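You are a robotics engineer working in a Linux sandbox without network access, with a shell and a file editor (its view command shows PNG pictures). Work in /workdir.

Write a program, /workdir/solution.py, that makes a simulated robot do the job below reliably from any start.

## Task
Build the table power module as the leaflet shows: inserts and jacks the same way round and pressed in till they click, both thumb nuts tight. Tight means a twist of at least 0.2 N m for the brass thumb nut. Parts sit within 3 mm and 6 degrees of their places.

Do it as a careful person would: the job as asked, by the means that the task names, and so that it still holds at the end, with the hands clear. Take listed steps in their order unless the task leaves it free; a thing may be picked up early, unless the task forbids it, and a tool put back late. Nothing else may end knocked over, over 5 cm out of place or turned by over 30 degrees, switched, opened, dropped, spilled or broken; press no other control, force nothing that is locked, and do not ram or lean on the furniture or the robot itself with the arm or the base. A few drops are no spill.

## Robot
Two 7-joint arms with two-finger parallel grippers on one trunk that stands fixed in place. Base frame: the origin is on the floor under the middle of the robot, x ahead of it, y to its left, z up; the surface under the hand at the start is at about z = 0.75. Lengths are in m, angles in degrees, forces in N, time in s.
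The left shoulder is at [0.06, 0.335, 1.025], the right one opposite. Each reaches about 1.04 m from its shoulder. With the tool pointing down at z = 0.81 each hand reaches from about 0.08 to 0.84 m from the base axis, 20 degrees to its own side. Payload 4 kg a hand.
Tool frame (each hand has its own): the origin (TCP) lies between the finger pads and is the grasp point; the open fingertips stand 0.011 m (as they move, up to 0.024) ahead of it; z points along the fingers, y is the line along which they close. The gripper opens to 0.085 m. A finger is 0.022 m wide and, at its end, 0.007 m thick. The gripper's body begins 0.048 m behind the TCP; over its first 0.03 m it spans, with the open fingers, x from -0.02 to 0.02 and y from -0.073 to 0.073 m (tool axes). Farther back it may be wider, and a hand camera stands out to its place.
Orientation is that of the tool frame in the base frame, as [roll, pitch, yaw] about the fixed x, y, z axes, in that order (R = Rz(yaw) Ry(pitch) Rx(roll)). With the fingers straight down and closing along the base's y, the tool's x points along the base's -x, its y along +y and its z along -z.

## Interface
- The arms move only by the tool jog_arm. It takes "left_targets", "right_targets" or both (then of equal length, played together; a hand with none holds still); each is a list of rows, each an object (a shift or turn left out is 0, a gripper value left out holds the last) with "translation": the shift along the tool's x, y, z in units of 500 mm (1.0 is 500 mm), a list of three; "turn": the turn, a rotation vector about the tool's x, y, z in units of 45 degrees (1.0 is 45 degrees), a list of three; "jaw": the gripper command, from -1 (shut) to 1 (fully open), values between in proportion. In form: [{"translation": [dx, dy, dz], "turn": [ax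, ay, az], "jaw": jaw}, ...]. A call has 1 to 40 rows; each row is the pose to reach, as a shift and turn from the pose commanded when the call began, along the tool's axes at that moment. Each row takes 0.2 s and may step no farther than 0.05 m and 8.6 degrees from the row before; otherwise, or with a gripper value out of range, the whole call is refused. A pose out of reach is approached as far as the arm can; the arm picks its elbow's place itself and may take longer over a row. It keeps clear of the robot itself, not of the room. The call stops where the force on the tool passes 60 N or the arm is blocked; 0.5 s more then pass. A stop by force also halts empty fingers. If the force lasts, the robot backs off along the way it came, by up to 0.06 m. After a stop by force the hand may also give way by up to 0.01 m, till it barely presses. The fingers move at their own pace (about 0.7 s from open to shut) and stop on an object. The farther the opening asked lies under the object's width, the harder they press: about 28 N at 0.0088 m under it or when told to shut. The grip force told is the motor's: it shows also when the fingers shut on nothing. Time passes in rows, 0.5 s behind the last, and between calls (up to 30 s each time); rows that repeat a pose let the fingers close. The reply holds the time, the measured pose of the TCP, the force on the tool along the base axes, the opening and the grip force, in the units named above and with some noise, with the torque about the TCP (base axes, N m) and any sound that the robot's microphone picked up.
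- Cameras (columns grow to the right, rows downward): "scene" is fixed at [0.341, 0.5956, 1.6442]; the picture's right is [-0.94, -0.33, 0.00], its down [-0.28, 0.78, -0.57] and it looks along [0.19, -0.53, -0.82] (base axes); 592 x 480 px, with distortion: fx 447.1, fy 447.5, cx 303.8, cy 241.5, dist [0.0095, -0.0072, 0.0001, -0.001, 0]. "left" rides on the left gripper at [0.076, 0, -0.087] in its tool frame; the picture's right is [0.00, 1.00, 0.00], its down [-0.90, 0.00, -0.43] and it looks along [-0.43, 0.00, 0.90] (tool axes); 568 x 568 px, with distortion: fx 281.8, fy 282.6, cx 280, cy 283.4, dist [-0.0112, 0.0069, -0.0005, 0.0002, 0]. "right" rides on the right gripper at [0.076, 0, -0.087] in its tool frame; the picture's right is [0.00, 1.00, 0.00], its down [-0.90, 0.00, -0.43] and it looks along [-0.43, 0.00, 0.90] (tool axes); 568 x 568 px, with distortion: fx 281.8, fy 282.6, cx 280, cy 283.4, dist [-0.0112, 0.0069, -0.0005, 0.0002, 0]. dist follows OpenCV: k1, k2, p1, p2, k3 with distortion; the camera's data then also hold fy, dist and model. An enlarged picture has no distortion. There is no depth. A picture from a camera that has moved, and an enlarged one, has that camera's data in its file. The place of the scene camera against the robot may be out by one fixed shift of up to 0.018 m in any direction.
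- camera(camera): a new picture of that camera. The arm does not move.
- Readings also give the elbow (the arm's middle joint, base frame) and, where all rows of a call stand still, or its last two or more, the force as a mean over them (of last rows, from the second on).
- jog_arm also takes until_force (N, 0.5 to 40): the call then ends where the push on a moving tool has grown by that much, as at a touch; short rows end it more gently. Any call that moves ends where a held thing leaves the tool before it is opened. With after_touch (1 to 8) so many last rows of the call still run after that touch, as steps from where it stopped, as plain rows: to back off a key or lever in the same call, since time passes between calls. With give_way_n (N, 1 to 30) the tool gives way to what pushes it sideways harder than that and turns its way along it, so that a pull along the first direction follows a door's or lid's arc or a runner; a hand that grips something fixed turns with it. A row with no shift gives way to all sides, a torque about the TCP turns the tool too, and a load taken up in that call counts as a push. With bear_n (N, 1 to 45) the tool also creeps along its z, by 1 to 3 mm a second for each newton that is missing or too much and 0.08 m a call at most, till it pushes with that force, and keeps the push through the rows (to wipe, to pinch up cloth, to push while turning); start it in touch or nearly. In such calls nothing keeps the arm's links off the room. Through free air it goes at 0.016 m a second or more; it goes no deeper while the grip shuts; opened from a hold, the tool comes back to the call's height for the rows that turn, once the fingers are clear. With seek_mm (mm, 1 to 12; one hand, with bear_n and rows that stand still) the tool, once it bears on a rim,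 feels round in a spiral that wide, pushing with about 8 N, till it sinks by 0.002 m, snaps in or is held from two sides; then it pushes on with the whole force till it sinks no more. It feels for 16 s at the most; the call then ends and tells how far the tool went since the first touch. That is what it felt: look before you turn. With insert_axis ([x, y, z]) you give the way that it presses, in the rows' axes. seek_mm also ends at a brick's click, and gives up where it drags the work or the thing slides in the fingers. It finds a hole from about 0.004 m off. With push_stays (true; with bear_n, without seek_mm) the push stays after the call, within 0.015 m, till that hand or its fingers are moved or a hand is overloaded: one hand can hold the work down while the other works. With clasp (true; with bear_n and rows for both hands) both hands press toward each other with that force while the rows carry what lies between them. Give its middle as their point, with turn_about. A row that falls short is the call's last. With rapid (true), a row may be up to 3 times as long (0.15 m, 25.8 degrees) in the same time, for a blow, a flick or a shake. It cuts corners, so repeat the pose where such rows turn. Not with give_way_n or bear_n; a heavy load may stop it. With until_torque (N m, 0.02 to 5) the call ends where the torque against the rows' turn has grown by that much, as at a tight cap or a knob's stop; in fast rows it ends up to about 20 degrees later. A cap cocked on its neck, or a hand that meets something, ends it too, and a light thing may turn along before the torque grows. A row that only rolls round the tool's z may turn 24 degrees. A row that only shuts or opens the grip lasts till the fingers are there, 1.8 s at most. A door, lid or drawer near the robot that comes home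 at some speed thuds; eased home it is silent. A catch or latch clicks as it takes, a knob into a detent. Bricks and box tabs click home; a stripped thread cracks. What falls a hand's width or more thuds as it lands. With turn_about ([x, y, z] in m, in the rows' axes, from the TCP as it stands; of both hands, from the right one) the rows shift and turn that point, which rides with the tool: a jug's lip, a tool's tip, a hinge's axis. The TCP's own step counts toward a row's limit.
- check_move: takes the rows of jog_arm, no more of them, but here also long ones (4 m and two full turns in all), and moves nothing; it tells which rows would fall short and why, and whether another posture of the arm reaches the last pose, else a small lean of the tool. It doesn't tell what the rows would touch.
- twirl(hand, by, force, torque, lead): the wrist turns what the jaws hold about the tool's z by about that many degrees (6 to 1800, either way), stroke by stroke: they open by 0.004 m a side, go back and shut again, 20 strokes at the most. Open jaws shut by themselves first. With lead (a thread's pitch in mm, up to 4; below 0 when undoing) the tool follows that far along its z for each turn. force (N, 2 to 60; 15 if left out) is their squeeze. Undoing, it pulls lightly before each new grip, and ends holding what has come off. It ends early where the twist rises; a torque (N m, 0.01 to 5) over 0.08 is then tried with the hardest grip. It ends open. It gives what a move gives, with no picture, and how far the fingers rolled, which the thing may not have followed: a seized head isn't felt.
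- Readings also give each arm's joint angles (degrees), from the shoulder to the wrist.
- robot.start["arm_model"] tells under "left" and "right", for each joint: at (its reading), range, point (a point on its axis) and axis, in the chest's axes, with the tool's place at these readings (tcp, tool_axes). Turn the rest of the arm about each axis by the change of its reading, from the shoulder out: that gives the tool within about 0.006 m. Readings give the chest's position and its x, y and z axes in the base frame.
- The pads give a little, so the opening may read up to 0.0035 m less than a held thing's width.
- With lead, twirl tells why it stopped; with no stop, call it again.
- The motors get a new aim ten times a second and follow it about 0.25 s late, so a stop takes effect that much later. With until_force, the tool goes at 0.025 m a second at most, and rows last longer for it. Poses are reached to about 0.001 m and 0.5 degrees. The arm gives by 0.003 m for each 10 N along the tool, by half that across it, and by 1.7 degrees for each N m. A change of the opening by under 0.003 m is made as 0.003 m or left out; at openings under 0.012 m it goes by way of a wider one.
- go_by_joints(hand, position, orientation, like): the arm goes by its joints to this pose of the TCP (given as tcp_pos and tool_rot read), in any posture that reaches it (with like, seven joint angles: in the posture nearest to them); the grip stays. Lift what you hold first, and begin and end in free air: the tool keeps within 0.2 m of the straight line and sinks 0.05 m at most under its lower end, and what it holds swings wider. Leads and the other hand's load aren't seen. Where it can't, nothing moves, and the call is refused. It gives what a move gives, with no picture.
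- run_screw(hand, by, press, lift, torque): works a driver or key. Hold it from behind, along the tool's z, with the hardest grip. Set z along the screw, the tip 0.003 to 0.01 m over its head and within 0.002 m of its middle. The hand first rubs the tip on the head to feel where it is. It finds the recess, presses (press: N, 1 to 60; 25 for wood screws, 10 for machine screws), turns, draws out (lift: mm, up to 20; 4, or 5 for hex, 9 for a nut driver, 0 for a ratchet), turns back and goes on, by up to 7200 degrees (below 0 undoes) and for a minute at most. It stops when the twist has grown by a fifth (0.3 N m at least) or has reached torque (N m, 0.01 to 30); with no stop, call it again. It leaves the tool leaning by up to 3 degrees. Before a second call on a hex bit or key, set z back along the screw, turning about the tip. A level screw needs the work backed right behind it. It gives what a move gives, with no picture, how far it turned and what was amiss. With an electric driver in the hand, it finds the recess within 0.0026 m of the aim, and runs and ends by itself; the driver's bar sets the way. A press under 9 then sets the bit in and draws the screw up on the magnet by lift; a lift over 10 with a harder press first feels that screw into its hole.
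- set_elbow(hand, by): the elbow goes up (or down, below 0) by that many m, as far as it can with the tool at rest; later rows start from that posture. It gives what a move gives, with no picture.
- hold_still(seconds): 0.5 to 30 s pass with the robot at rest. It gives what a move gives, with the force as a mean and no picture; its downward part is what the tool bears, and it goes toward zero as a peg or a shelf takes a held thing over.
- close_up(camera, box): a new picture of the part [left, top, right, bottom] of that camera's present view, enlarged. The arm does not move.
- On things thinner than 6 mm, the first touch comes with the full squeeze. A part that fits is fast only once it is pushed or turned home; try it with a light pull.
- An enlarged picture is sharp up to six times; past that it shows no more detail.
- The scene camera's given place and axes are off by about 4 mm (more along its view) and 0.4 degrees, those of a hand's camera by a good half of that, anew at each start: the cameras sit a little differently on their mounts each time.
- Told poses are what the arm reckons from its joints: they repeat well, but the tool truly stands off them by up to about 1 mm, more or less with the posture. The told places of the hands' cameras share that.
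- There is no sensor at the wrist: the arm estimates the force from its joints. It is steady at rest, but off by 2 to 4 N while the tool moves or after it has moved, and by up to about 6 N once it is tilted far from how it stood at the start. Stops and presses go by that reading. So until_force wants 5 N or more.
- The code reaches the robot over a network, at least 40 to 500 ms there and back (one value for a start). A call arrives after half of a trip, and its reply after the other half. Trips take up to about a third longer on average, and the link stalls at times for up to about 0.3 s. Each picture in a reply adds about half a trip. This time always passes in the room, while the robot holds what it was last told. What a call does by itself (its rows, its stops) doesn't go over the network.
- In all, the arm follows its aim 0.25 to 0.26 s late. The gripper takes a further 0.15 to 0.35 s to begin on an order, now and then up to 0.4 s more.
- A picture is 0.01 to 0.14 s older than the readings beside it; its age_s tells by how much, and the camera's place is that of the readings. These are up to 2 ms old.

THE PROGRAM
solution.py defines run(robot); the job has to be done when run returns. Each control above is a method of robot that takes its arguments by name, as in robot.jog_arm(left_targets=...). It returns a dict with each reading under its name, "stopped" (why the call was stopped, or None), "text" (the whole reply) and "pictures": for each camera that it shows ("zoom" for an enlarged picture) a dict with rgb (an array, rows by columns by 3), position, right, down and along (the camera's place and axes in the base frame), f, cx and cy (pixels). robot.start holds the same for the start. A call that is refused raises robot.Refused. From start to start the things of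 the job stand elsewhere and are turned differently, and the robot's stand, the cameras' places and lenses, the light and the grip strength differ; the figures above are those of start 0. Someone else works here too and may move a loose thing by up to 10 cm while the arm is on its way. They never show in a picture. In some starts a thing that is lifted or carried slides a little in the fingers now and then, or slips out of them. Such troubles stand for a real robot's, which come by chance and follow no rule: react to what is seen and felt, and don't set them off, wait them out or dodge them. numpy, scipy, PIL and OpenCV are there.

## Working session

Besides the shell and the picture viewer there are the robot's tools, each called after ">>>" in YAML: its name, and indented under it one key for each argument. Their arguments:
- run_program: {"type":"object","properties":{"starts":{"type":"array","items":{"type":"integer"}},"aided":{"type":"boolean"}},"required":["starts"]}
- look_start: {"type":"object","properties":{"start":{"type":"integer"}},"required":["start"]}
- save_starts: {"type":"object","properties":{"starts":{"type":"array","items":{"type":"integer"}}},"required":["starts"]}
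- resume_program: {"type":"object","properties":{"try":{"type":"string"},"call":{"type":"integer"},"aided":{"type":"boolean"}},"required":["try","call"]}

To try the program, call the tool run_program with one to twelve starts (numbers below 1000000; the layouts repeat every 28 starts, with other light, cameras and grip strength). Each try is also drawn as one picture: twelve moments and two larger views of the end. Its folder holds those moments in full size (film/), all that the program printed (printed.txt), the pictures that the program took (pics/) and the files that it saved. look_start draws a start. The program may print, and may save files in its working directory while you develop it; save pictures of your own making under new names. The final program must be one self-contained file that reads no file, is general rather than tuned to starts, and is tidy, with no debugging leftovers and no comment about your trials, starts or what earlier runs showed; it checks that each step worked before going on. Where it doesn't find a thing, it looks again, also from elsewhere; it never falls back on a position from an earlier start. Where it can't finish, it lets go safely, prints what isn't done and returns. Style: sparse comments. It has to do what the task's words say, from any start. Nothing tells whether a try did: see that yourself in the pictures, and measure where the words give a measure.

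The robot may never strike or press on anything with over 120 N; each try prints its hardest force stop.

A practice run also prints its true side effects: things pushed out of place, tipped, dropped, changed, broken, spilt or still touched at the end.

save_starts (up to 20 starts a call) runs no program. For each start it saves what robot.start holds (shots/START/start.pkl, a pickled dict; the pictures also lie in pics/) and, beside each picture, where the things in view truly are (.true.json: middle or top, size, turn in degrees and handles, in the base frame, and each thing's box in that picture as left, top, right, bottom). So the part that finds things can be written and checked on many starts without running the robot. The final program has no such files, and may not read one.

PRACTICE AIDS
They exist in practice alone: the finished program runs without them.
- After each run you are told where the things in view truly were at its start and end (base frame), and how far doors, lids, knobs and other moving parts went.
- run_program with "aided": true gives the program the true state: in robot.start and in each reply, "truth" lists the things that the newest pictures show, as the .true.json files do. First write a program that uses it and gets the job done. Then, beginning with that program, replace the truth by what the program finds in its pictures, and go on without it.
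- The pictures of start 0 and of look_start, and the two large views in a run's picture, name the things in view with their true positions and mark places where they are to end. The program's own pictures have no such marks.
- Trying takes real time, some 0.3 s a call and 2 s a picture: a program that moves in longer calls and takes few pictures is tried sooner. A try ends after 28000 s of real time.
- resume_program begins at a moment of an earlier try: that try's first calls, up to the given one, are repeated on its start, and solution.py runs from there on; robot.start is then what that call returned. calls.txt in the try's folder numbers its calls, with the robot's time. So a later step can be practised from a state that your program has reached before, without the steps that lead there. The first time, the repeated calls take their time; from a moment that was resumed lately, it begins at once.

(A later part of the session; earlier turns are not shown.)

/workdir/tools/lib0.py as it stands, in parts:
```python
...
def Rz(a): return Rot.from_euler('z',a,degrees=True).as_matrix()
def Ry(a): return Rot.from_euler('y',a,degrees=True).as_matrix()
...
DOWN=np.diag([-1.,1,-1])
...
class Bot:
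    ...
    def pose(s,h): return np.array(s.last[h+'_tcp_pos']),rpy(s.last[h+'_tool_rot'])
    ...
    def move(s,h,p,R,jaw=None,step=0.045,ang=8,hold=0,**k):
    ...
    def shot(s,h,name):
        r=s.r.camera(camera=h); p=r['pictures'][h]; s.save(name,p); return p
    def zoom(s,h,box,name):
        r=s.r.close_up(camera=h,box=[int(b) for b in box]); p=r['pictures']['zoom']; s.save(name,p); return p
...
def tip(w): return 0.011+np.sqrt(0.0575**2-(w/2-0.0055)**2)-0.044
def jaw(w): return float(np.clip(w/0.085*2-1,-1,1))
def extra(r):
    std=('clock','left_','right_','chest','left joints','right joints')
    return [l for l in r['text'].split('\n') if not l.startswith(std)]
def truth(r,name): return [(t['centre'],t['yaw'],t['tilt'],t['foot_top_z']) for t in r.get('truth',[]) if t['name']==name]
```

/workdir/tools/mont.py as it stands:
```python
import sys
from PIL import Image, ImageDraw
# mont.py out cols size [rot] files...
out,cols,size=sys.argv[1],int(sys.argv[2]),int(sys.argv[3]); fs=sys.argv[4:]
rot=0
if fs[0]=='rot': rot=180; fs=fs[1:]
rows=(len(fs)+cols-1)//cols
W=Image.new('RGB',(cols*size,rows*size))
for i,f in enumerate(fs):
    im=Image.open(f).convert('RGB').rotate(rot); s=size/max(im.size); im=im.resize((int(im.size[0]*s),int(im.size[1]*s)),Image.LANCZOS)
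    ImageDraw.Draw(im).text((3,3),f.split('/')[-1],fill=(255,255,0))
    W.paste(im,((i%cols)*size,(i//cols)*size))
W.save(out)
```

>>> run_program:
  starts: [0]
  aided: true

```text
start 0: the program ran to its end; ended at 185 s after 85 calls; force stops 1, the hardest at 60 N; side effects: none; picture: runs/007_start0/film.png
truly, at the start (base frame, m): face frame middle [0.492, 0.05, 0.764], turned -90.0 degrees; switch insert middle [0.698, 0.12, 0.777], turned -63.0 degrees; socket insert middle [0.632, 0.375, 0.777], turned -59.0 degrees; socket insert middle [0.763, 0.309, 0.775], turned -55.0 degrees; socket insert middle [0.523, 0.315, 0.777], turned -121.0 degrees; charger insert middle [0.531, 0.446, 0.777], turned 119.0 degrees; data insert middle [0.674, -0.275, 0.777], turned 29.0 degrees; yellow data jack middle [0.631, -0.346, 0.765], turned -116.0 degrees; green data jack middle [0.497, -0.265, 0.765], turned -60.0 degrees; brass thumb nut middle [0.461, 0.384, 0.765], turned -110.0 degrees; brass thumb nut middle [0.607, -0.191, 0.765], turned -131.0 degrees; power module channel middle [0.607, 0.059, 0.791], turned -90.0 degrees; green work board middle [0.597, 0.05, 0.754], turned -90.0 degrees
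truly, at the end (base frame, m): face frame middle [0.607, 0.05, 0.802], turned -90.0 degrees; switch insert middle [0.698, 0.12, 0.777], turned -63.0 degrees; socket insert middle [0.632, 0.375, 0.777], turned -59.0 degrees; socket insert middle [0.764, 0.309, 0.775], turned -55.0 degrees; socket insert middle [0.607, 0.122, 0.789], turned -90.0 degrees; charger insert middle [0.531, 0.446, 0.777], turned 119.0 degrees; data insert middle [0.674, -0.275, 0.777], turned 29.0 degrees; yellow data jack middle [0.631, -0.346, 0.765], turned -115.0 degrees; green data jack middle [0.497, -0.265, 0.765], turned -42.0 degrees; brass thumb nut middle [0.607, 0.214, 0.82], turned -37.0 degrees; brass thumb nut middle [0.607, -0.191, 0.765], turned -131.0 degrees; power module channel middle [0.607, 0.059, 0.791], turned -90.0 degrees; green work board middle [0.597, 0.05, 0.754], turned -90.0 degrees; power module leaflet middle [0.857, 0.05, 0.883], turned -90.0 degrees; used paper cup middle [1.016, 0.174, 0.796], turned -110.0 degrees
 -0.2 12.7] 0.1 F [-2.2, 0.5, -0.9] w 0.058 27.4 ['stops so far: 1, the hardest at 60 N', "stopped in row 28 (left hand): the force on the tool changed by as much as was asked; the commanded pose now lies on the row's line, as far along as the tool got"]
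l [608.2  49.6 828.4] e [ 1.  -0.2  0.2] 0.1 F [-0.5, 0.5, 1.7] w 0.0756 0.1 ['stops so far: 1, the hardest at 60 N']
l [608.   49.7 880.5] e [ 1.  -0.3  0.5] 0.1 F [-1.6, -0.5, 1.0] w 0.0756 0.1 ['stops so far: 1, the hardest at 60 N']
[([0.607, 0.05, 0.802], -90.0, 0, [0.796, 0.808])]
l [462.6 382.7 879.9] e [ 1.6 -1.3 -0.1] 0.2 F [0.8, 0.6, 2.4] w 0.0504 0.0 ['stops so far: 1, the hardest at 60 N']
l [462.2 384.  783.5] e [ 1.2  0.  -0.5] 0.2 F [-1.7, -0.6, 0.4] w 0.0504 0.1 ['stops so far: 1, the hardest at 60 N']
l [462.3 384.  783.6] e [ 1.3  0.  -0.4] 0.2 F [-1.4, 0.1, 0.8] w 0.0256 27.9 ['stops so far: 1, the hardest at 60 N']
l [462.4 384.2 880.1] e [1.4 0.2 0.1] 0.2 F [-0.9, 0.3, 0.5] w 0.0256 27.9 ['stops so far: 1, the hardest at 60 N']
l [609.6 213.6 879. ] e [ 2.1 -0.4 -1. ] 0.2 F [-1.4, -0.8, -0.1] w 0.0256 27.5 ['stops so far: 1, the hardest at 60 N']
l [608.5 214.1 853.4] e [ 1.   0.1 -0.6] 0.1 F [-1.3, 0.0, -0.8] w 0.0256 27.7 ['stops so far: 1, the hardest at 60 N']
l [608.3 214.  848.6] e [ 0.8  0.  14.6] 0.2 F [-0.6, 0.1, 1.2] w 0.0256 27.5 ['stops so far: 1, the hardest at 60 N', "stopped in row 9 (left hand): the force on the tool changed by as much as was asked; the commanded pose now lies on the row's line, as far along as the tool got"]
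179.4 [0.6085, 0.2129, 0.8523] [-180.0, 0.1, -19.7] [-0.7, 1.9, 1.2] [-0.41, -0.06, 0.01] 0.0 ['stops so far: 1, the hardest at 60 N', 'fingers rolled: 650.0', 'strokes: 5', 'stopped: the grip shut on nothing']
[([0.607, 0.214, 0.82], -37.0, 0, [0.812, 0.827]), ([0.607, -0.191, 0.765], -131.0, 0, [0.758, 0.773])]
181.9 [0.6087, 0.2129, 0.8527] [-179.9, 0.0, -19.7] [-0.7, 2.0, 1.0] [-0.43, -0.06, 0.01] 0.0 ['stops so far: 1, the hardest at 60 N', 'fingers rolled: 0.0', 'strokes: 0', 'stopped: the jaws are shut, and hold nothing']
[([0.607, 0.214, 0.82], -37.0, 0, [0.812, 0.827]), ([0.607, -0.191, 0.765], -131.0, 0, [0.758, 0.773])]
184.5 [0.6087, 0.2129, 0.8527] [-179.9, 0.0, -19.7] [-0.7, 1.8, 1.2] [-0.39, -0.05, 0.0] 0.0 ['stops so far: 1, the hardest at 60 N', 'fingers rolled: 0.0', 'strokes: 0', 'stopped: the jaws are shut, and hold nothing']
[([0.607, 0.214, 0.82], -37.0, 0, [0.812, 0.827]), ([0.607, -0.191, 0.765], -131.0, 0, [0.758, 0.773])]
```

```bash
cd /workdir/runs; d=$(ls | tail -1); cat $d/printed.txt | cut -c1-500 | head -34; cd $d; python3 ../../tools/mont.py ../../view/a.png 4 450 fr_hover2.png fr_down.png nut_hover.png nut_hoverz.png nut_onz.png nut_t?.png
```

```text
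l [522.9 315.6 879.9] e [-0.1  0.6 -0.1] 0.2 F [-0.6, -0.5, 1.3] w 0.0853 0.0 
l [523.  315.2 807.2] e [ 0.   0.2 -0.7] 0.2 F [0.0, 0.0, 0.6] w 0.0651 0.0 
l [522.9 315.3 807.4] e [-0.1  0.3 -0.5] 0.2 F [0.3, 0.0, 0.4] w 0.0447 27.8 
l [522.9 315.3 900.3] e [-0.1  0.3  0.3] 0.2 F [-0.1, 0.5, 0.4] w 0.0447 27.3 
l [607.1 121.6 900.2] e [ 0.1 -0.4  0.2] 0.2 F [0.1, 0.4, 0.9] w 0.0447 27.5 
0 0 0 l [606.7 122.3 842.6] e [-0.3  0.3  4.7] 0.2 F [-0.3, 1.0, 1.2] w 0.0447 27.2 ['stopped in row 12 (left hand):']
1 0 0 l [607.7 121.5 843.9] e [-0.3 -0.5  6. ] 0.3 F [-0.7, 0.6, 0.9] w 0.0447 28.4 ['stopped in row 11 (left hand):']
2 0 0 l [609.9 122.1 845.5] e [0.9 0.1 7.6] 0.1 F [-1.8, 0.4, 2.9] w 0.0447 27.8 ['stopped in row 11 (left hand):']
-0.5 0 0 l [606.4 122.  837.6] e [-0.1  0.  -0.3] 0.2 F [-1.9, 0.2, 0.6] w 0.0447 28.3 
-1 0 0 l [605.9 122.3 837.1] e [-0.1  0.3 -0.8] 0.2 F [0.3, 0.3, 1.6] w 0.0447 27.8 
-2 0 0 l [605.8 122.4 837.9] e [ 0.8  0.4 -0. ] 0.4 F [0.9, 0.7, 0.1] w 0.0447 27.6 
0 0.5 0 l [606.3 122.6 837.7] e [-0.7  0.1 -0.2] 0.2 F [-1.4, 0.7, 0.4] w 0.0447 27.9 
0 1 0 l [606.3 122.8 842.7] e [-0.7 -0.2  4.8] 0.2 F [0.2, 0.2, 0.1] w 0.0447 28.1 ['stopped in row 12 (left hand):']
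0 2 0 l [607.  123.3 843.6] e [ 0.  -0.7  5.7] 0.2 F [-0.9, 0.7, 1.9] w 0.0447 27.4 ['stopped in row 11 (left hand):']
0 -0.5 0 l [606.8 122.5 843.3] e [-0.2  1.   5.4] 0.3 F [-0.4, 1.3, 2.7] w 0.0447 27.8 ['stopped in row 12 (left hand):']
0 -1 0 l [607.4 121.6 843.9] e [0.4 0.6 6. ] 0.2 F [-0.9, 1.0, 1.5] w 0.0447 27.8 ['stopped in row 11 (left hand):']
0 -2 0 l [607.2 119.3 845.2] e [ 0.2 -0.7  7.3] 0.4 F [-1.3, -0.6, 1.7] w 0.0447 27.8 ['stopped in row 11 (left hand):']
0.3 0 1.5 l [606.6 122.  843.8] e [-0.7  0.   5.9] 0.4 F [-0.9, 0.5, 0.8] w 0.0447 27.7 ['stopped in row 12 (left hand):']
0.3 0 3 l [608.5 122.2 845.6] e [1.2 0.2 7.7] 0.4 F [-0.6, -0.1, 1.4] w 0.0447 27.2 ['stopped in row 11 (left hand):']
l [608.4 123.3 847.5] e [-0.6 -0.7 -0.4] 0.1 F [-1.1, -0.1, 0.1] w 0.0447 27.8 
l [606.7 122.9 821.1] e [ -2.3  -1.1 -26.8] 0.3 F [-1.6, 2.6, 2.5] w 0.0447 27.4 ['the left tool went since the first touch: [-0.0009, -0.0005, -0.0231]', 'stopped in row 5 (left hand): it sank and bears again, or is held from two sides; the commanded pose is now the measured one']
82.2
l [606.6 122.5 819.7] e [-0.1 -0.4 -1.4] 0.2 F [-11.0, 6.3, 30.2] w 0.0447 27.7 ['heard: snap']
85.1
l [607.2 122.5 816.2] e [ 0.6  0.  -3.5] 0.1 F [0.3, 1.0, 1.0] w 0.0512 1.8 ['stops so far: 1, the hardest at 60 N', 'stopped in row 1 (left hand): the force on the tool passed its limit at 60 N (the readings are from after the stop); the commanded pose is now the measured one']
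l [607.  122.3 869.5] e [ 0.   0.3 -0.5] 0.1 F [-1.3, 1.8, 0.2] w 0.0481 0.0 ['stops so far: 1, the hardest at 60 N']
[([0.632, 0.375, 0.777], -59.0, 0, [0.758, 0.796]), ([0.763, 0.309, 0.775], -55.0, 13, [0.75, 0.8]), ([0.607, 0.122, 0.789], -90.0, 0, [0.77, 0.808])] [([0.607, 0.059, 0.791], -90.0, 0, [0.758, 0.824])]
l [493.2  50.7 870. ] e [1.2 0.7 0. ] 0.3 F [0.0, -0.1, 2.0] w 0.0853 0.2 ['stops so far: 1, the hardest at 60 N']
l [492.8  49.2 779.7] e [ 0.8 -0.8  0.2] 0.4 F [-1.5, -0.6, 1.9] w 0.0752 0.1 ['stops so far: 1, the hardest at 60 N']
l [492.1  49.9 779.8] e [ 0.1 -0.1  0.3] 0.1 F [0.5, -0.4, 1.2] w 0.058 27.5 ['stops so far: 1, the hardest at 60 N']
l [492.4  50.  870. ] e [0.4 0.  0. ] 0.2 F [-0.2, 0.6, -2.5] w 0.058 27.5 ['stops so far: 1, the hardest at 60 N']
l [608.8  49.6 869.4] e [ 1.3 -0.4 -0.6] 0.1 F [-1.6, -0.1, -1.1] w 0.058 27.6 ['stops so far: 1, the hardest at 60 N']
l [607.8  49.9 849. ] e [ 0.3 -0.1 -0.5] 0.1 F [-0.8, 0.7, 0.6] w 0.058 28.0 ['stops so far: 1, the hardest at 60 N']
l [607.2  49.8 828.2] e [-0.3 -0.2 12.7] 0.1 F [-2.2, 0.5, -0.9] w 0.058 27.4 ['stops so far: 1, the hardest at 60 N', "stopped in row 28 (left hand): the force on the tool changed by as much as was asked; the commanded pose now lies on the row's line, as far along as the tool got"]
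```

View /workdir/view/a.png

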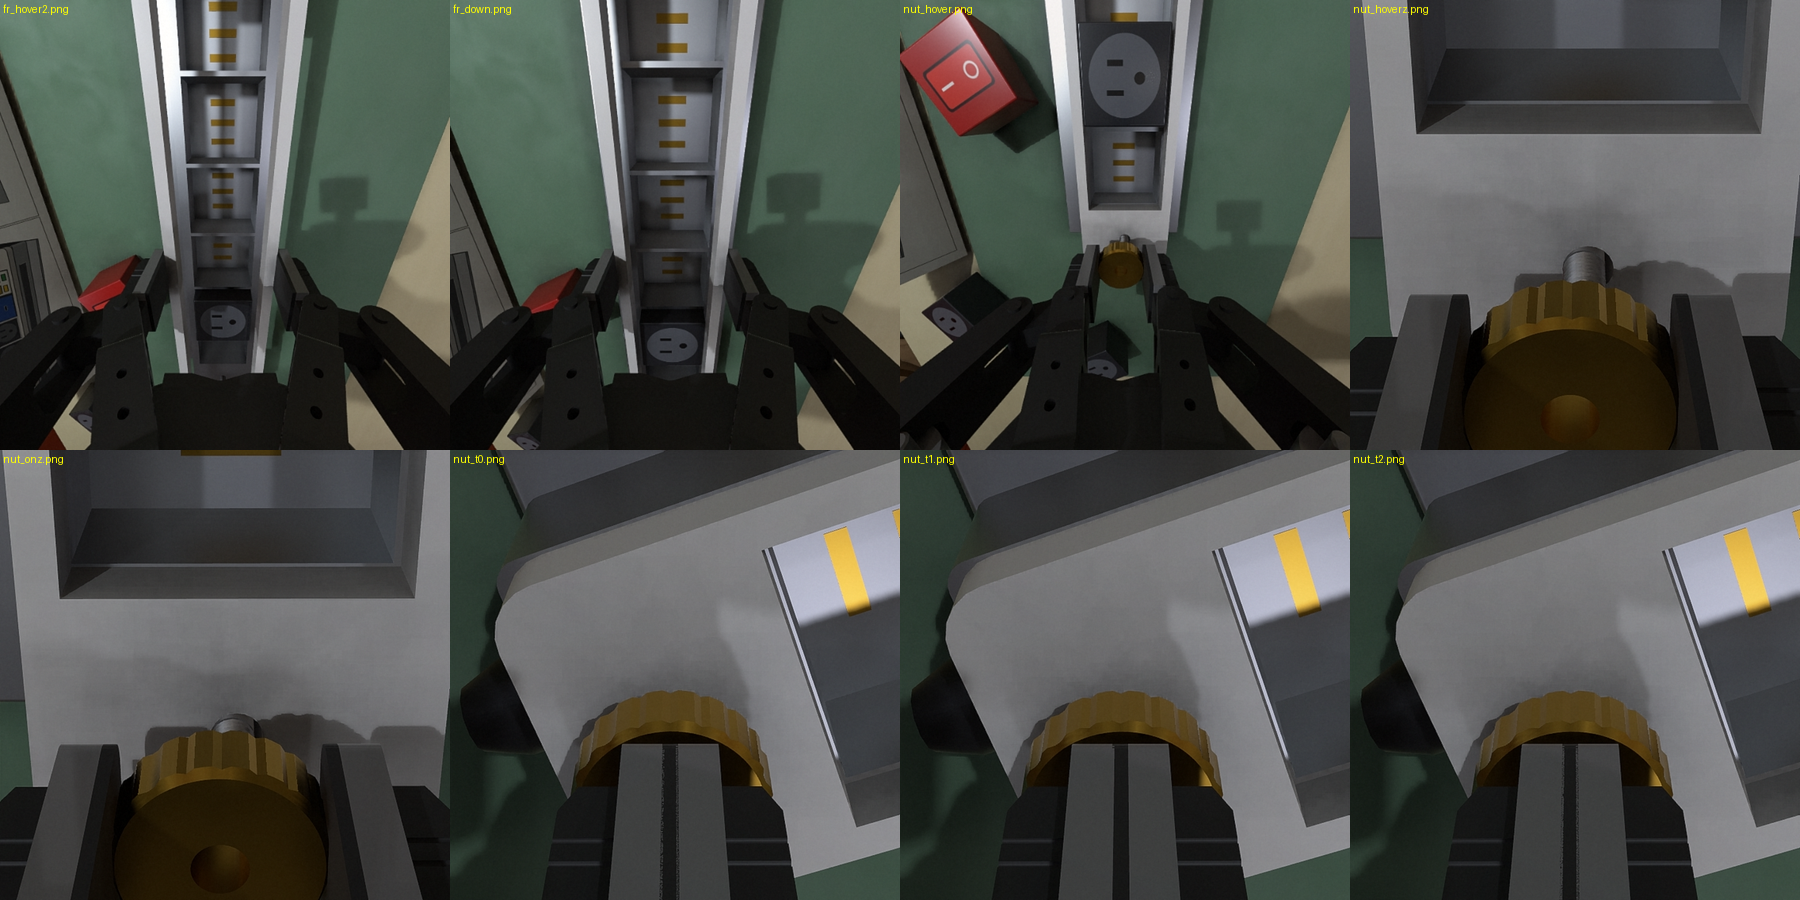

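>>> save_starts:
  starts: [28,56,84]

```text
shots/28: start.pkl, pics/000_scene.true.json, pics/000_right.true.json, pics/000_left.true.json
shots/56: start.pkl, pics/000_scene.true.json, pics/000_right.true.json, pics/000_left.true.json
shots/84: start.pkl, pics/000_scene.true.json, pics/000_right.true.json, pics/000_left.true.json
```

```bash
cd /workdir; python3 - <<'E'
import pickle,json
for s in (0,28,56,84):
    st=pickle.load(open(f'shots/{s}/start.pkl','rb'))
    print(s,st['left_tcp_pos'],st['right_tcp_pos'],[(c,p['f'],p['cx'],p['cy'],p['rgb'].shape,p['position']) for c,p in st['pictures'].items()])
    print([t['centre'] for t in json.load(open(f'shots/{s}/pics/000_scene.true.json'))['things']][:5])
E
sed -n 44,90p runs/007_start0/calls.txt | tr '\n' ';'
```

```text
0 [0.4211, 0.1841, 1.0796] [0.496, -0.2216, 1.0177] [('scene', 447.1, 303.8, 241.5, (480, 592, 3), array([0.341 , 0.5956, 1.6442])), ('right', 281.8, 280.0, 283.4, (568, 568, 3), array([ 0.4193, -0.2209,  1.1042])), ('left', 281.8, 280.0, 283.4, (568, 568, 3), array([0.3455, 0.1839, 1.1675]))]
[[0.492, 0.05, 0.764], [0.698, 0.12, 0.777], [0.632, 0.375, 0.777], [0.763, 0.309, 0.775], [0.523, 0.315, 0.777]]
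28 [0.4328, 0.1546, 1.0561] [0.4273, -0.1703, 1.0767] [('scene', 621.1, 303.8, 241.5, (480, 592, 3), array([0.0468, 0.697 , 1.3672])), ('right', 281.8, 280.0, 283.4, (568, 568, 3), array([ 0.3525, -0.1708,  1.1632])), ('left', 281.8, 280.0, 283.4, (568, 568, 3), array([0.357 , 0.1552, 1.1434]))]
[[0.492, 0.05, 0.764], [0.698, 0.12, 0.777], [0.632, 0.375, 0.777], [0.763, 0.309, 0.775], [0.523, 0.315, 0.777]]
56 [0.5007, 0.2114, 1.0511] [0.4399, -0.1324, 1.1011] [('scene', 651.3, 303.8, 241.5, (480, 592, 3), array([ 0.1396, -0.5734,  1.9549])), ('right', 281.8, 280.0, 283.4, (568, 568, 3), array([ 0.3632, -0.1322,  1.1878])), ('left', 281.8, 280.0, 283.4, (568, 568, 3), array([0.4252, 0.2114, 1.1386]))]
[[0.492, 0.05, 0.764], [0.698, 0.12, 0.777], [0.632, 0.375, 0.777], [0.763, 0.309, 0.775], [0.523, 0.315, 0.777]]
84 [0.4294, 0.166, 1.1083] [0.4292, -0.165, 1.0632] [('scene', 496.6, 303.8, 241.5, (480, 592, 3), array([0.2794, 0.7702, 1.4401])), ('right', 281.8, 280.0, 283.4, (568, 568, 3), array([ 0.3527, -0.1649,  1.1498])), ('left', 281.8, 280.0, 283.4, (568, 568, 3), array([0.3539, 0.1659, 1.1959]))]
[[0.492, 0.05, 0.764], [0.698, 0.12, 0.777], [0.632, 0.375, 0.777], [0.763, 0.309, 0.775], [0.523, 0.315, 0.777]]
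44 71.8 s jog_arm;45 72.8 s jog_arm;46 75.7 s jog_arm;47 76.5 s jog_arm;48 77.3 s jog_arm;49 82.2 s jog_arm;50 85.1 s jog_arm;51 87.0 s jog_arm;52 88.1 s jog_arm;53 88.2 s camera;54 89.7 s jog_arm;55 90.9 s jog_arm;56 92.9 s jog_arm;57 94.1 s jog_arm;58 95.5 s jog_arm;59 95.6 s camera;60 96.7 s jog_arm;61 96.8 s camera;62 103.2 s jog_arm;63 103.3 s camera;64 104.7 s jog_arm;65 105.8 s jog_arm;66 105.9 s camera;67 109.2 s jog_arm;68 111.2 s jog_arm;69 112.6 s jog_arm;70 113.8 s jog_arm;71 115.5 s jog_arm;72 116.3 s jog_arm;73 116.4 s camera;74 116.7 s close_up;75 119.2 s jog_arm;76 119.3 s close_up;77 179.4 s twirl;78 179.5 s close_up;79 179.7 s camera;80 181.9 s twirl;81 182.0 s close_up;82 182.3 s camera;83 184.5 s twirl;84 184.6 s close_up;85 184.8 s camera;
```

```bash
cd /workdir; sed -i "s/std=('clock',/std=('stops so','clock',/" tools/lib0.py; cat tools/lib0.py > solution.py; cat >> solution.py <<'E'
def run(robot):
    b=Bot(robot); b.wide=200
    exp={447.1:'A',621.1:'B',651.3:'C',496.6:'D'}[robot.start['pictures']['scene']['f']]
    h='left' if exp in 'AB' else 'right'
    def mv(p,R,j=None,**k):
        q,Q=b.pose(h)
        if np.linalg.norm(q-b.cmd[h][0])>0.002: b.cmd[h]=(q,Q)
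        return b.move(h,np.array(p,float),R,j,**k)
    def tr(n):
        r=robot.camera(camera='scene'); print('TRUTH',r['clock'],truth(r,n))
    def raw(rows,**k):
        r=robot.jog_arm(**{h+'_targets':rows},**k); b.last=r; b.cmd[h]=b.pose(h)
        print('raw',r['clock'],r[h+'_tcp_pos'],r[h+'_tool_rot'],r[h+'_ft_force'],r[h+'_torque'],r[h+'_grip_width'],r[h+'_grip_force'],[e[:150] for e in extra(r)]); return r
    if exp in 'AB':
        b.quiet=True
        G=Rz(90)@DOWN
        z=0.760+tip(0.058)
        mv([0.492,0.05,0.87],G,1)
        mv([0.492,0.05,z],G,jaw(0.075))
        mv([0.492,0.05,z],G,-1)
        mv([0.492,0.05,0.87],G)
        mv([0.607,0.05,0.87],G)
        mv([0.607,0.05,z+0.07],G)
        b.quiet=False
        mv([0.607,0.05,z+0.036],G,step=0.001,until_force=8)
        b.quiet=True
        mv(b.cmd[h][0],G,jaw(0.075))
        mv([0.607,0.05,0.88],G)
        tr('face frame')
        z=0.760+tip(0.026)
        G=DOWN
        mv([0.461,0.384,0.88],G,jaw(0.05))
        mv([0.461,0.384,z],G)
        mv([0.461,0.384,z],G,-1)
        mv([0.461,0.384,0.88],G)
        G=Rz(90)@DOWN
        mv([0.607,0.214,0.88],G)
        G=Rz(180)@DOWN
        mv([0.607,0.214,0.88],G)
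        G=Rz(290)@DOWN
        mv([0.607,0.214,0.88],G)
        b.quiet=False
        mv([0.607,0.214,z+0.069],G)
        mv([0.607,0.214,z+0.05],G,step=0.001,until_force=8)
        raw([{}]*6,bear_n=8)
        raw([{'translation':[0,0,-0.002/0.5]}]*2)
        tr('brass thumb nut')
        if exp=='A':
            for k in range(9):
                r=raw([{'turn':[0,0,20*i/45],'translation':[0,0,i*20/360*0.001/0.5]} for i in range(1,15)],until_torque=0.15)
                tr('brass thumb nut')
                if r['stopped']: break
                raw([{'jaw':jaw(0.036)}])
                raw([{'turn':[0,0,-20*i/45]} for i in range(1,15)])
                raw([{'jaw':-1}])
            for k in range(3):
                raw([{'turn':[0,0,2*i/45]} for i in range(1,6)]+[{'turn':[0,0,10/45]}]*3)
        else:
            for k in range(2):
                r=robot.twirl(hand=h,by=1080,lead=1.0,torque=0.3); b.last=r
                print(r['clock'],r[h+'_tcp_pos'],r[h+'_tool_rot'],r[h+'_ft_force'],r[h+'_torque'],r[h+'_grip_width'],extra(r))
                tr('brass thumb nut')
                if 'twist' in r['text'] or 'tight' in r['text']: break
        return
    b.quiet=True
    G=Rz(29)@DOWN
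    mv([0.674,-0.275,0.88],G,1)
    z=0.796-0.010+tip(0.045)
    mv([0.674,-0.275,z],G,jaw(0.065))
    mv([0.674,-0.275,z],G,-1)
    mv([0.674,-0.275,0.87],G)
    G=Rz(-90)@DOWN
    mv([0.607,-0.07,0.87],G)
    b.quiet=False
    mv([0.607,-0.07,z+0.040],G)
    raw([{}]*5,bear_n=10,seek_mm=3)
    if exp=='C': raw([{}]*8,bear_n=25)
    else:
        raw([{'translation':[0,0,0.0005*i/0.5]} for i in range(1,30)],until_force=28)
    raw([{'translation':[0,0,-0.002*i/0.5]} for i in range(1,2)]*3)
    raw([{'translation':[0,0,-0.002*i/0.5]} for i in range(1,2)]*3)
    raw([{'jaw':jaw(0.06)}])
    mv([0.607,-0.07,0.88],G)
    tr('data insert')
    c=np.array([0.497,-0.265,0.7653]); P=Rz(-60)@Ry(-90)
    G=Rz(-60)@Ry(-30)@DOWN
    p=c+P@[-0.0005,0,0.002]-G[:,2]*0.0244
    mv(p+[0,0,0.08],G,jaw(0.04))
    mv(p-G[:,2]*0.03,G)
    mv(p,G)
    b.shot(h,'j_pre')
    mv(p,G,-1)
    mv(p+[0,0,0.06],G)
    b.shot(h,'j_held'); b.zoom(h,[220,230,340,350],'j_heldz')
    P2=Rz(-90); c2=np.array([0.50,-0.23,0.758+0.014])
    G2=P2@P.T@G; p2=c2+P2@P.T@(p-c)
    mv(p2+[0,0,0.06],G2); print(b.last[h+'_joint angles'])
    mv(p2+[0,0,0.006],G2)
    mv(p2+[0,0,-0.004],G2,step=0.001,until_force=5)
    b.shot('scene','j_scene')
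    mv(b.cmd[h][0],G2,jaw(0.04))
    mv(p2-G2[:,2]*0.04+[0,0,0.04],G2)
    tr('green data jack')
    G=Rz(-90)@DOWN
    mv(c2+[0,0,0.09],G)
    z=0.786-0.010+0.0244
    mv([c2[0],c2[1],z],G)
    mv([c2[0],c2[1],z],G,-1)
    mv([c2[0],c2[1],0.87],G)
    mv([0.607,-0.0805,0.87],G)
    mv([0.607,-0.0805,z+0.053],G)
    b.shot(h,'j_hover'); b.zoom(h,[220,200,340,320],'j_hoverz')
    raw([{}]*5,bear_n=10,seek_mm=3)
    b.zoom(h,[220,200,340,320],'j_inz')
    tr('green data jack')
    raw([{'translation':[0,0,-0.001/0.5]}]*2)
    raw([{'jaw':jaw(0.03)}])
    mv([0.607,-0.0805,0.86],G)
    tr('green data jack')
    mv([0.607,-0.0805,0.86],G,-1)
    mv([0.607,-0.0805,0.847],G)
    for k in range(10):
        r=raw([{'translation':[0,0,0.002/0.5]}]*3)
        if r[h+'_ft_force'][2]>33: break
    mv([0.607,-0.0805,0.88],G,1)
    tr('green data jack')
    b.shot(h,'j_end'); b.zoom(h,[200,170,360,330],'j_endz')
E
```

```text
(no output)
```

>>> run_program:
  starts: [0,28,56,84]
  aided: true

```text
start 0: the program crashed; ended at 21 s after 10 calls; force stops 0; side effects: none; picture: runs/009_start0/film.png
truly, at the start (base frame, m): face frame middle [0.492, 0.05, 0.764], turned -90.0 degrees; switch insert middle [0.698, 0.12, 0.777], turned -63.0 degrees; socket insert middle [0.632, 0.375, 0.777], turned -59.0 degrees; socket insert middle [0.763, 0.309, 0.775], turned -55.0 degrees; socket insert middle [0.523, 0.315, 0.777], turned -121.0 degrees; charger insert middle [0.531, 0.446, 0.777], turned 119.0 degrees; data insert middle [0.674, -0.275, 0.777], turned 29.0 degrees; yellow data jack middle [0.631, -0.346, 0.765], turned -116.0 degrees; green data jack middle [0.497, -0.265, 0.765], turned -60.0 degrees; brass thumb nut middle [0.461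, 0.384, 0.765], turned -110.0 degrees; brass thumb nut middle [0.607, -0.191, 0.765], turned -131.0 degrees; power module channel middle [0.607, 0.059, 0.791], turned -90.0 degrees; green work board middle [0.597, 0.05, 0.754], turned -90.0 degrees
truly, at the end (base frame, m): face frame middle [0.608, 0.05, 0.802], turned -90.0 degrees; switch insert middle [0.698, 0.12, 0.777], turned -63.0 degrees; socket insert middle [0.632, 0.375, 0.777], turned -59.0 degrees; socket insert middle [0.763, 0.309, 0.775], turned -55.0 degrees; socket insert middle [0.523, 0.315, 0.777], turned -121.0 degrees; charger insert middle [0.531, 0.446, 0.777], turned 119.0 degrees; data insert middle [0.674, -0.275, 0.777], turned 29.0 degrees; yellow data jack middle [0.631, -0.346, 0.765], turned -115.0 degrees; green data jack middle [0.497, -0.265, 0.765], turned -45.0 degrees; brass thumb nut middle [0.461, 0.384, 0.765], turned -110.0 degrees; brass thumb nut middle [0.607, -0.191, 0.765], turned -131.0 degrees; power module channel middle [0.607, 0.059, 0.791], turned -90.0 degrees; green work board middle [0.597, 0.05, 0.754], turned -90.0 degrees; power module leaflet middle [0.857, 0.05, 0.883], turned -90.0 degrees; used paper cup middle [1.016, 0.174, 0.796], turned -110.0 degrees
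l [607.   50.1 817.3] e [0.  0.1 1.8] 0.2 F [-1.2, -0.7, 2.9] w 0.058 27.2 
Traceback (most recent call last):
  File "solution.py", line 77, in run
    tr('face frame')
    ~~^^^^^^^^^^^^^^
  File "solution.py", line 58, in tr
    r=robot.camera(camera='scene'); print('TRUTH',r['clock'],truth(r,n))
                                                  ~^^^^^^^^^
KeyError: 'clock'

start 28: the program crashed; ended at 23 s after 10 calls; force stops 0; side effects: none; picture: runs/009_start28/film.png
truly, at the start (base frame, m): face frame middle [0.492, 0.05, 0.764], turned -90.0 degrees; switch insert middle [0.698, 0.12, 0.777], turned -63.0 degrees; socket insert middle [0.632, 0.375, 0.777], turned -59.0 degrees; socket insert middle [0.763, 0.309, 0.775], turned -55.0 degrees; socket insert middle [0.523, 0.315, 0.777], turned -121.0 degrees; charger insert middle [0.531, 0.446, 0.777], turned 119.0 degrees; data insert middle [0.674, -0.275, 0.777], turned 29.0 degrees; yellow data jack middle [0.631, -0.346, 0.765], turned -116.0 degrees; green data jack middle [0.497, -0.265, 0.765], turned -60.0 degrees; brass thumb nut middle [0.461, 0.384, 0.765], turned -110.0 degrees; brass thumb nut middle [0.607, -0.191, 0.765], turned -131.0 degrees; power module channel middle [0.607, 0.059, 0.791], turned -90.0 degrees; green work board middle [0.597, 0.05, 0.754], turned -90.0 degrees
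truly, at the end (base frame, m): face frame middle [0.608, 0.05, 0.802], turned -90.0 degrees; switch insert middle [0.698, 0.12, 0.777], turned -63.0 degrees; socket insert middle [0.632, 0.375, 0.777], turned -59.0 degrees; socket insert middle [0.763, 0.309, 0.775], turned -55.0 degrees; socket insert middle [0.523, 0.315, 0.777], turned -121.0 degrees; charger insert middle [0.531, 0.446, 0.777], turned 119.0 degrees; data insert middle [0.674, -0.275, 0.777], turned 29.0 degrees; yellow data jack middle [0.631, -0.346, 0.765], turned -115.0 degrees; green data jack middle [0.497, -0.265, 0.765], turned -45.0 degrees; brass thumb nut middle [0.461, 0.384, 0.765], turned -110.0 degrees; brass thumb nut middle [0.607, -0.191, 0.765], turned -131.0 degrees; power module channel middle [0.607, 0.059, 0.791], turned -90.0 degrees; green work board middle [0.597, 0.05, 0.754], turned -90.0 degrees; power module leaflet middle [0.857, 0.05, 0.883], turned -90.0 degrees; used paper cup middle [1.016, 0.174, 0.796], turned -111.0 degrees
l [607.5  50.9 817.2] e [0.5 0.9 1.7] 0.0 F [-0.7, 0.6, 1.5] w 0.058 30.5 
Traceback (most recent call last):
  File "solution.py", line 77, in run
    tr('face frame')
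    ~~^^^^^^^^^^^^^^
  File "solution.py", line 58, in tr
    r=robot.camera(camera='scene'); print('TRUTH',r['clock'],truth(r,n))
                                                  ~^^^^^^^^^
KeyError: 'clock'

start 56: the program crashed; ended at 23 s after 13 calls; force stops 0; side effects: none; picture: runs/009_start56/film.png
truly, at the start (base frame, m): face frame middle [0.492, 0.05, 0.764], turned -90.0 degrees; switch insert middle [0.698, 0.12, 0.777], turned -63.0 degrees; socket insert middle [0.632, 0.375, 0.777], turned -59.0 degrees; socket insert middle [0.763, 0.309, 0.775], turned -55.0 degrees; socket insert middle [0.523, 0.315, 0.777], turned -121.0 degrees; charger insert middle [0.531, 0.446, 0.777], turned 119.0 degrees; data insert middle [0.674, -0.275, 0.777], turned 29.0 degrees; yellow data jack middle [0.631, -0.346, 0.765], turned -116.0 degrees; green data jack middle [0.497, -0.265, 0.765], turned -60.0 degrees; brass thumb nut middle [0.461, 0.384, 0.765], turned -110.0 degrees; brass thumb nut middle [0.607, -0.191, 0.765], turned -131.0 degrees; power module channel middle [0.607, 0.059, 0.791], turned -90.0 degrees; green work board middle [0.597, 0.05, 0.754], turned -90.0 degrees; power module leaflet middle [0.857, 0.05, 0.883], turned -90.0 degrees
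truly, at the end (base frame, m): face frame middle [0.485, 0.104, 0.764], turned -90.0 degrees; switch insert middle [0.691, 0.173, 0.777], turned -63.0 degrees; socket insert middle [0.626, 0.429, 0.777], turned -60.0 degrees; socket insert middle [0.771, 0.337, 0.773], turned -95.0 degrees; socket insert middle [0.517, 0.369, 0.777], turned -121.0 degrees; charger insert middle [0.526, 0.5, 0.777], turned 119.0 degrees; data insert middle [0.619, -0.116, 0.78], turned -147.0 degrees; yellow data jack middle [0.621, -0.293, 0.765], turned -116.0 degrees; green data jack middle [0.488, -0.211, 0.765], turned -66.0 degrees; brass thumb nut middle [0.455, 0.439, 0.765], turned -110.0 degrees; brass thumb nut middle [0.598, -0.14, 0.765], turned -130.0 degrees; green work board middle [0.589, 0.104, 0.754], turned -90.0 degrees; power module channel middle [0.596, 0.125, 0.791], turned -92.0 degrees; power module leaflet middle [0.857, 0.05, 0.883], turned -90.0 degrees; pinched used paper cup middle [1.029, -0.057, 0.796], turned -90.0 degrees
r [607.4 -73.3 848.9] e [ 0.4 -3.3  1. ] 0.3 F [1.7, -9.4, 3.3] w 0.0452 25.0 
raw 15.3 [0.6081, -0.073, 0.8468] [-179.7, -0.8, 90.0] [0.1, -0.4, -1.0] [-0.09, -0.18, -0.07] 0.0452 24.5 ['the right tool went since the first touch: [0.0006, 0.0002, -0.0019]', 'stopped in row 5 (right hand): it sank and bears again, or is held from two sides; the commanded pose is now the measured one']
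raw 17.5 [0.6088, -0.0735, 0.845] [180.0, -1.0, 90.1] [-5.8, -5.5, 24.4] [0.06, -0.14, -0.13] 0.0452 25.0 []
raw 18.7 [0.6088, -0.0735, 0.845] [180.0, -1.0, 90.0] [-5.5, -5.3, 22.8] [0.07, -0.18, -0.14] 0.0452 24.7 []
raw 20.0 [0.6089, -0.0734, 0.845] [180.0, -1.0, 90.0] [-4.5, -4.8, 19.8] [0.07, -0.2, -0.15] 0.0452 25.2 []
raw 21.7 [0.6093, -0.0739, 0.845] [180.0, -1.0, 90.0] [-0.2, -0.3, 0.1] [0.11, -0.28, -0.09] 0.06 0.0 []
r [606.  -69.  867.6] e [ -1.    1.  -12.4] 0.3 F [0.6, -0.6, 0.3] w 0.06 0.0 
Traceback (most recent call last):
  File "solution.py", line 132, in run
    tr('data insert')
    ~~^^^^^^^^^^^^^^^
  File "solution.py", line 58, in tr
    r=robot.camera(camera='scene'); print('TRUTH',r['clock'],truth(r,n))
                                                  ~^^^^^^^^^
KeyError: 'clock'

start 84: the program crashed; ended at 40 s after 13 calls; force stops 0; side effects: none; picture: runs/009_start84/film.png
truly, at the start (base frame, m): face frame middle [0.492, 0.05, 0.764], turned -90.0 degrees; switch insert middle [0.698, 0.12, 0.777], turned -63.0 degrees; socket insert middle [0.632, 0.375, 0.777], turned -59.0 degrees; socket insert middle [0.763, 0.309, 0.775], turned -55.0 degrees; socket insert middle [0.523, 0.315, 0.777], turned -121.0 degrees; charger insert middle [0.531, 0.446, 0.777], turned 119.0 degrees; data insert middle [0.674, -0.275, 0.777], turned 29.0 degrees; yellow data jack middle [0.631, -0.346, 0.765], turned -116.0 degrees; green data jack middle [0.497, -0.265, 0.765], turned -60.0 degrees; brass thumb nut middle [0.461, 0.384, 0.765], turned -110.0 degrees; brass thumb nut middle [0.607, -0.191, 0.765], turned -131.0 degrees; power module channel middle [0.607, 0.059, 0.791], turned -90.0 degrees; green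 work board middle [0.597, 0.05, 0.754], turned -90.0 degrees
truly, at the end (base frame, m): face frame middle [0.487, 0.105, 0.764], turned -90.0 degrees; switch insert middle [0.693, 0.174, 0.777], turned -63.0 degrees; socket insert middle [0.628, 0.43, 0.777], turned -59.0 degrees; socket insert middle [0.771, 0.337, 0.773], turned -94.0 degrees; socket insert middle [0.519, 0.37, 0.777], turned -121.0 degrees; charger insert middle [0.527, 0.502, 0.777], turned 119.0 degrees; data insert middle [0.631, -0.108, 0.78], turned -138.0 degrees; yellow data jack middle [0.624, -0.291, 0.765], turned -116.0 degrees; green data jack middle [0.491, -0.21, 0.765], turned -66.0 degrees; brass thumb nut middle [0.457, 0.44, 0.765], turned -110.0 degrees; brass thumb nut middle [0.601, -0.137, 0.765], turned -134.0 degrees; green work board middle [0.592, 0.105, 0.754], turned -90.0 degrees; power module channel middle [0.597, 0.13, 0.791], turned -92.0 degrees; power module leaflet middle [0.857, 0.05, 0.883], turned -90.0 degrees
r [607.1 -72.4 848.2] e [ 0.1 -2.4  0.3] 0.4 F [0.6, -8.9, 2.5] w 0.0448 35.8 
raw 28.7 [0.6049, -0.0689, 0.8461] [-179.9, -0.8, 88.8] [-5.0, 0.0, 7.5] [-0.17, -0.11, -0.22] 0.0448 35.3 ['the right tool went since the first touch: [-0.0021, 0.0029, -0.0004]']
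raw 35.1 [0.6053, -0.0689, 0.8461] [-179.9, -1.1, 89.2] [-10.4, -3.8, 28.2] [-0.2, 0.22, -0.13] 0.0448 36.1 []
raw 36.4 [0.6054, -0.0689, 0.8461] [-179.9, -1.1, 89.3] [-9.7, -3.6, 26.5] [-0.2, 0.22, -0.13] 0.0448 35.7 []
raw 37.5 [0.6055, -0.0688, 0.8461] [-179.9, -1.1, 89.3] [-9.0, -3.0, 23.7] [-0.17, 0.15, -0.1] 0.0448 36.3 []
raw 39.2 [0.6062, -0.0685, 0.8449] [-179.9, -1.0, 89.2] [-1.6, 1.0, 0.3] [-0.23, -0.24, -0.16] 0.0599 0.1 []
r [606.5 -71.8 864.5] e [ -0.5  -1.8 -15.5] 0.5 F [-0.6, 0.9, -0.3] w 0.0599 0.1 
Traceback (most recent call last):
  File "solution.py", line 132, in run
    tr('data insert')
    ~~^^^^^^^^^^^^^^^
  File "solution.py", line 58, in tr
    r=robot.camera(camera='scene'); print('TRUTH',r['clock'],truth(r,n))
                                                  ~^^^^^^^^^
KeyError: 'clock'
```

```bash
cd /workdir; sed -i "s/print('TRUTH',r\['clock'\],/print('TRUTH',/; s/mv(\[0.674,-0.275,0.87\],G)/mv([0.674,-0.275,0.895],G)/; s/mv(\[0.607,-0.07,0.87\],G)/mv([0.607,-0.07,0.895],G)/; s/mv(\[c2\[0\],c2\[1\],0.87\],G)/mv([c2[0],c2[1],0.885],G)/; s/mv(\[0.607,-0.0805,0.87\],G)/mv([0.607,-0.0805,0.885],G)/" solution.py
```

```text
(no output)
```

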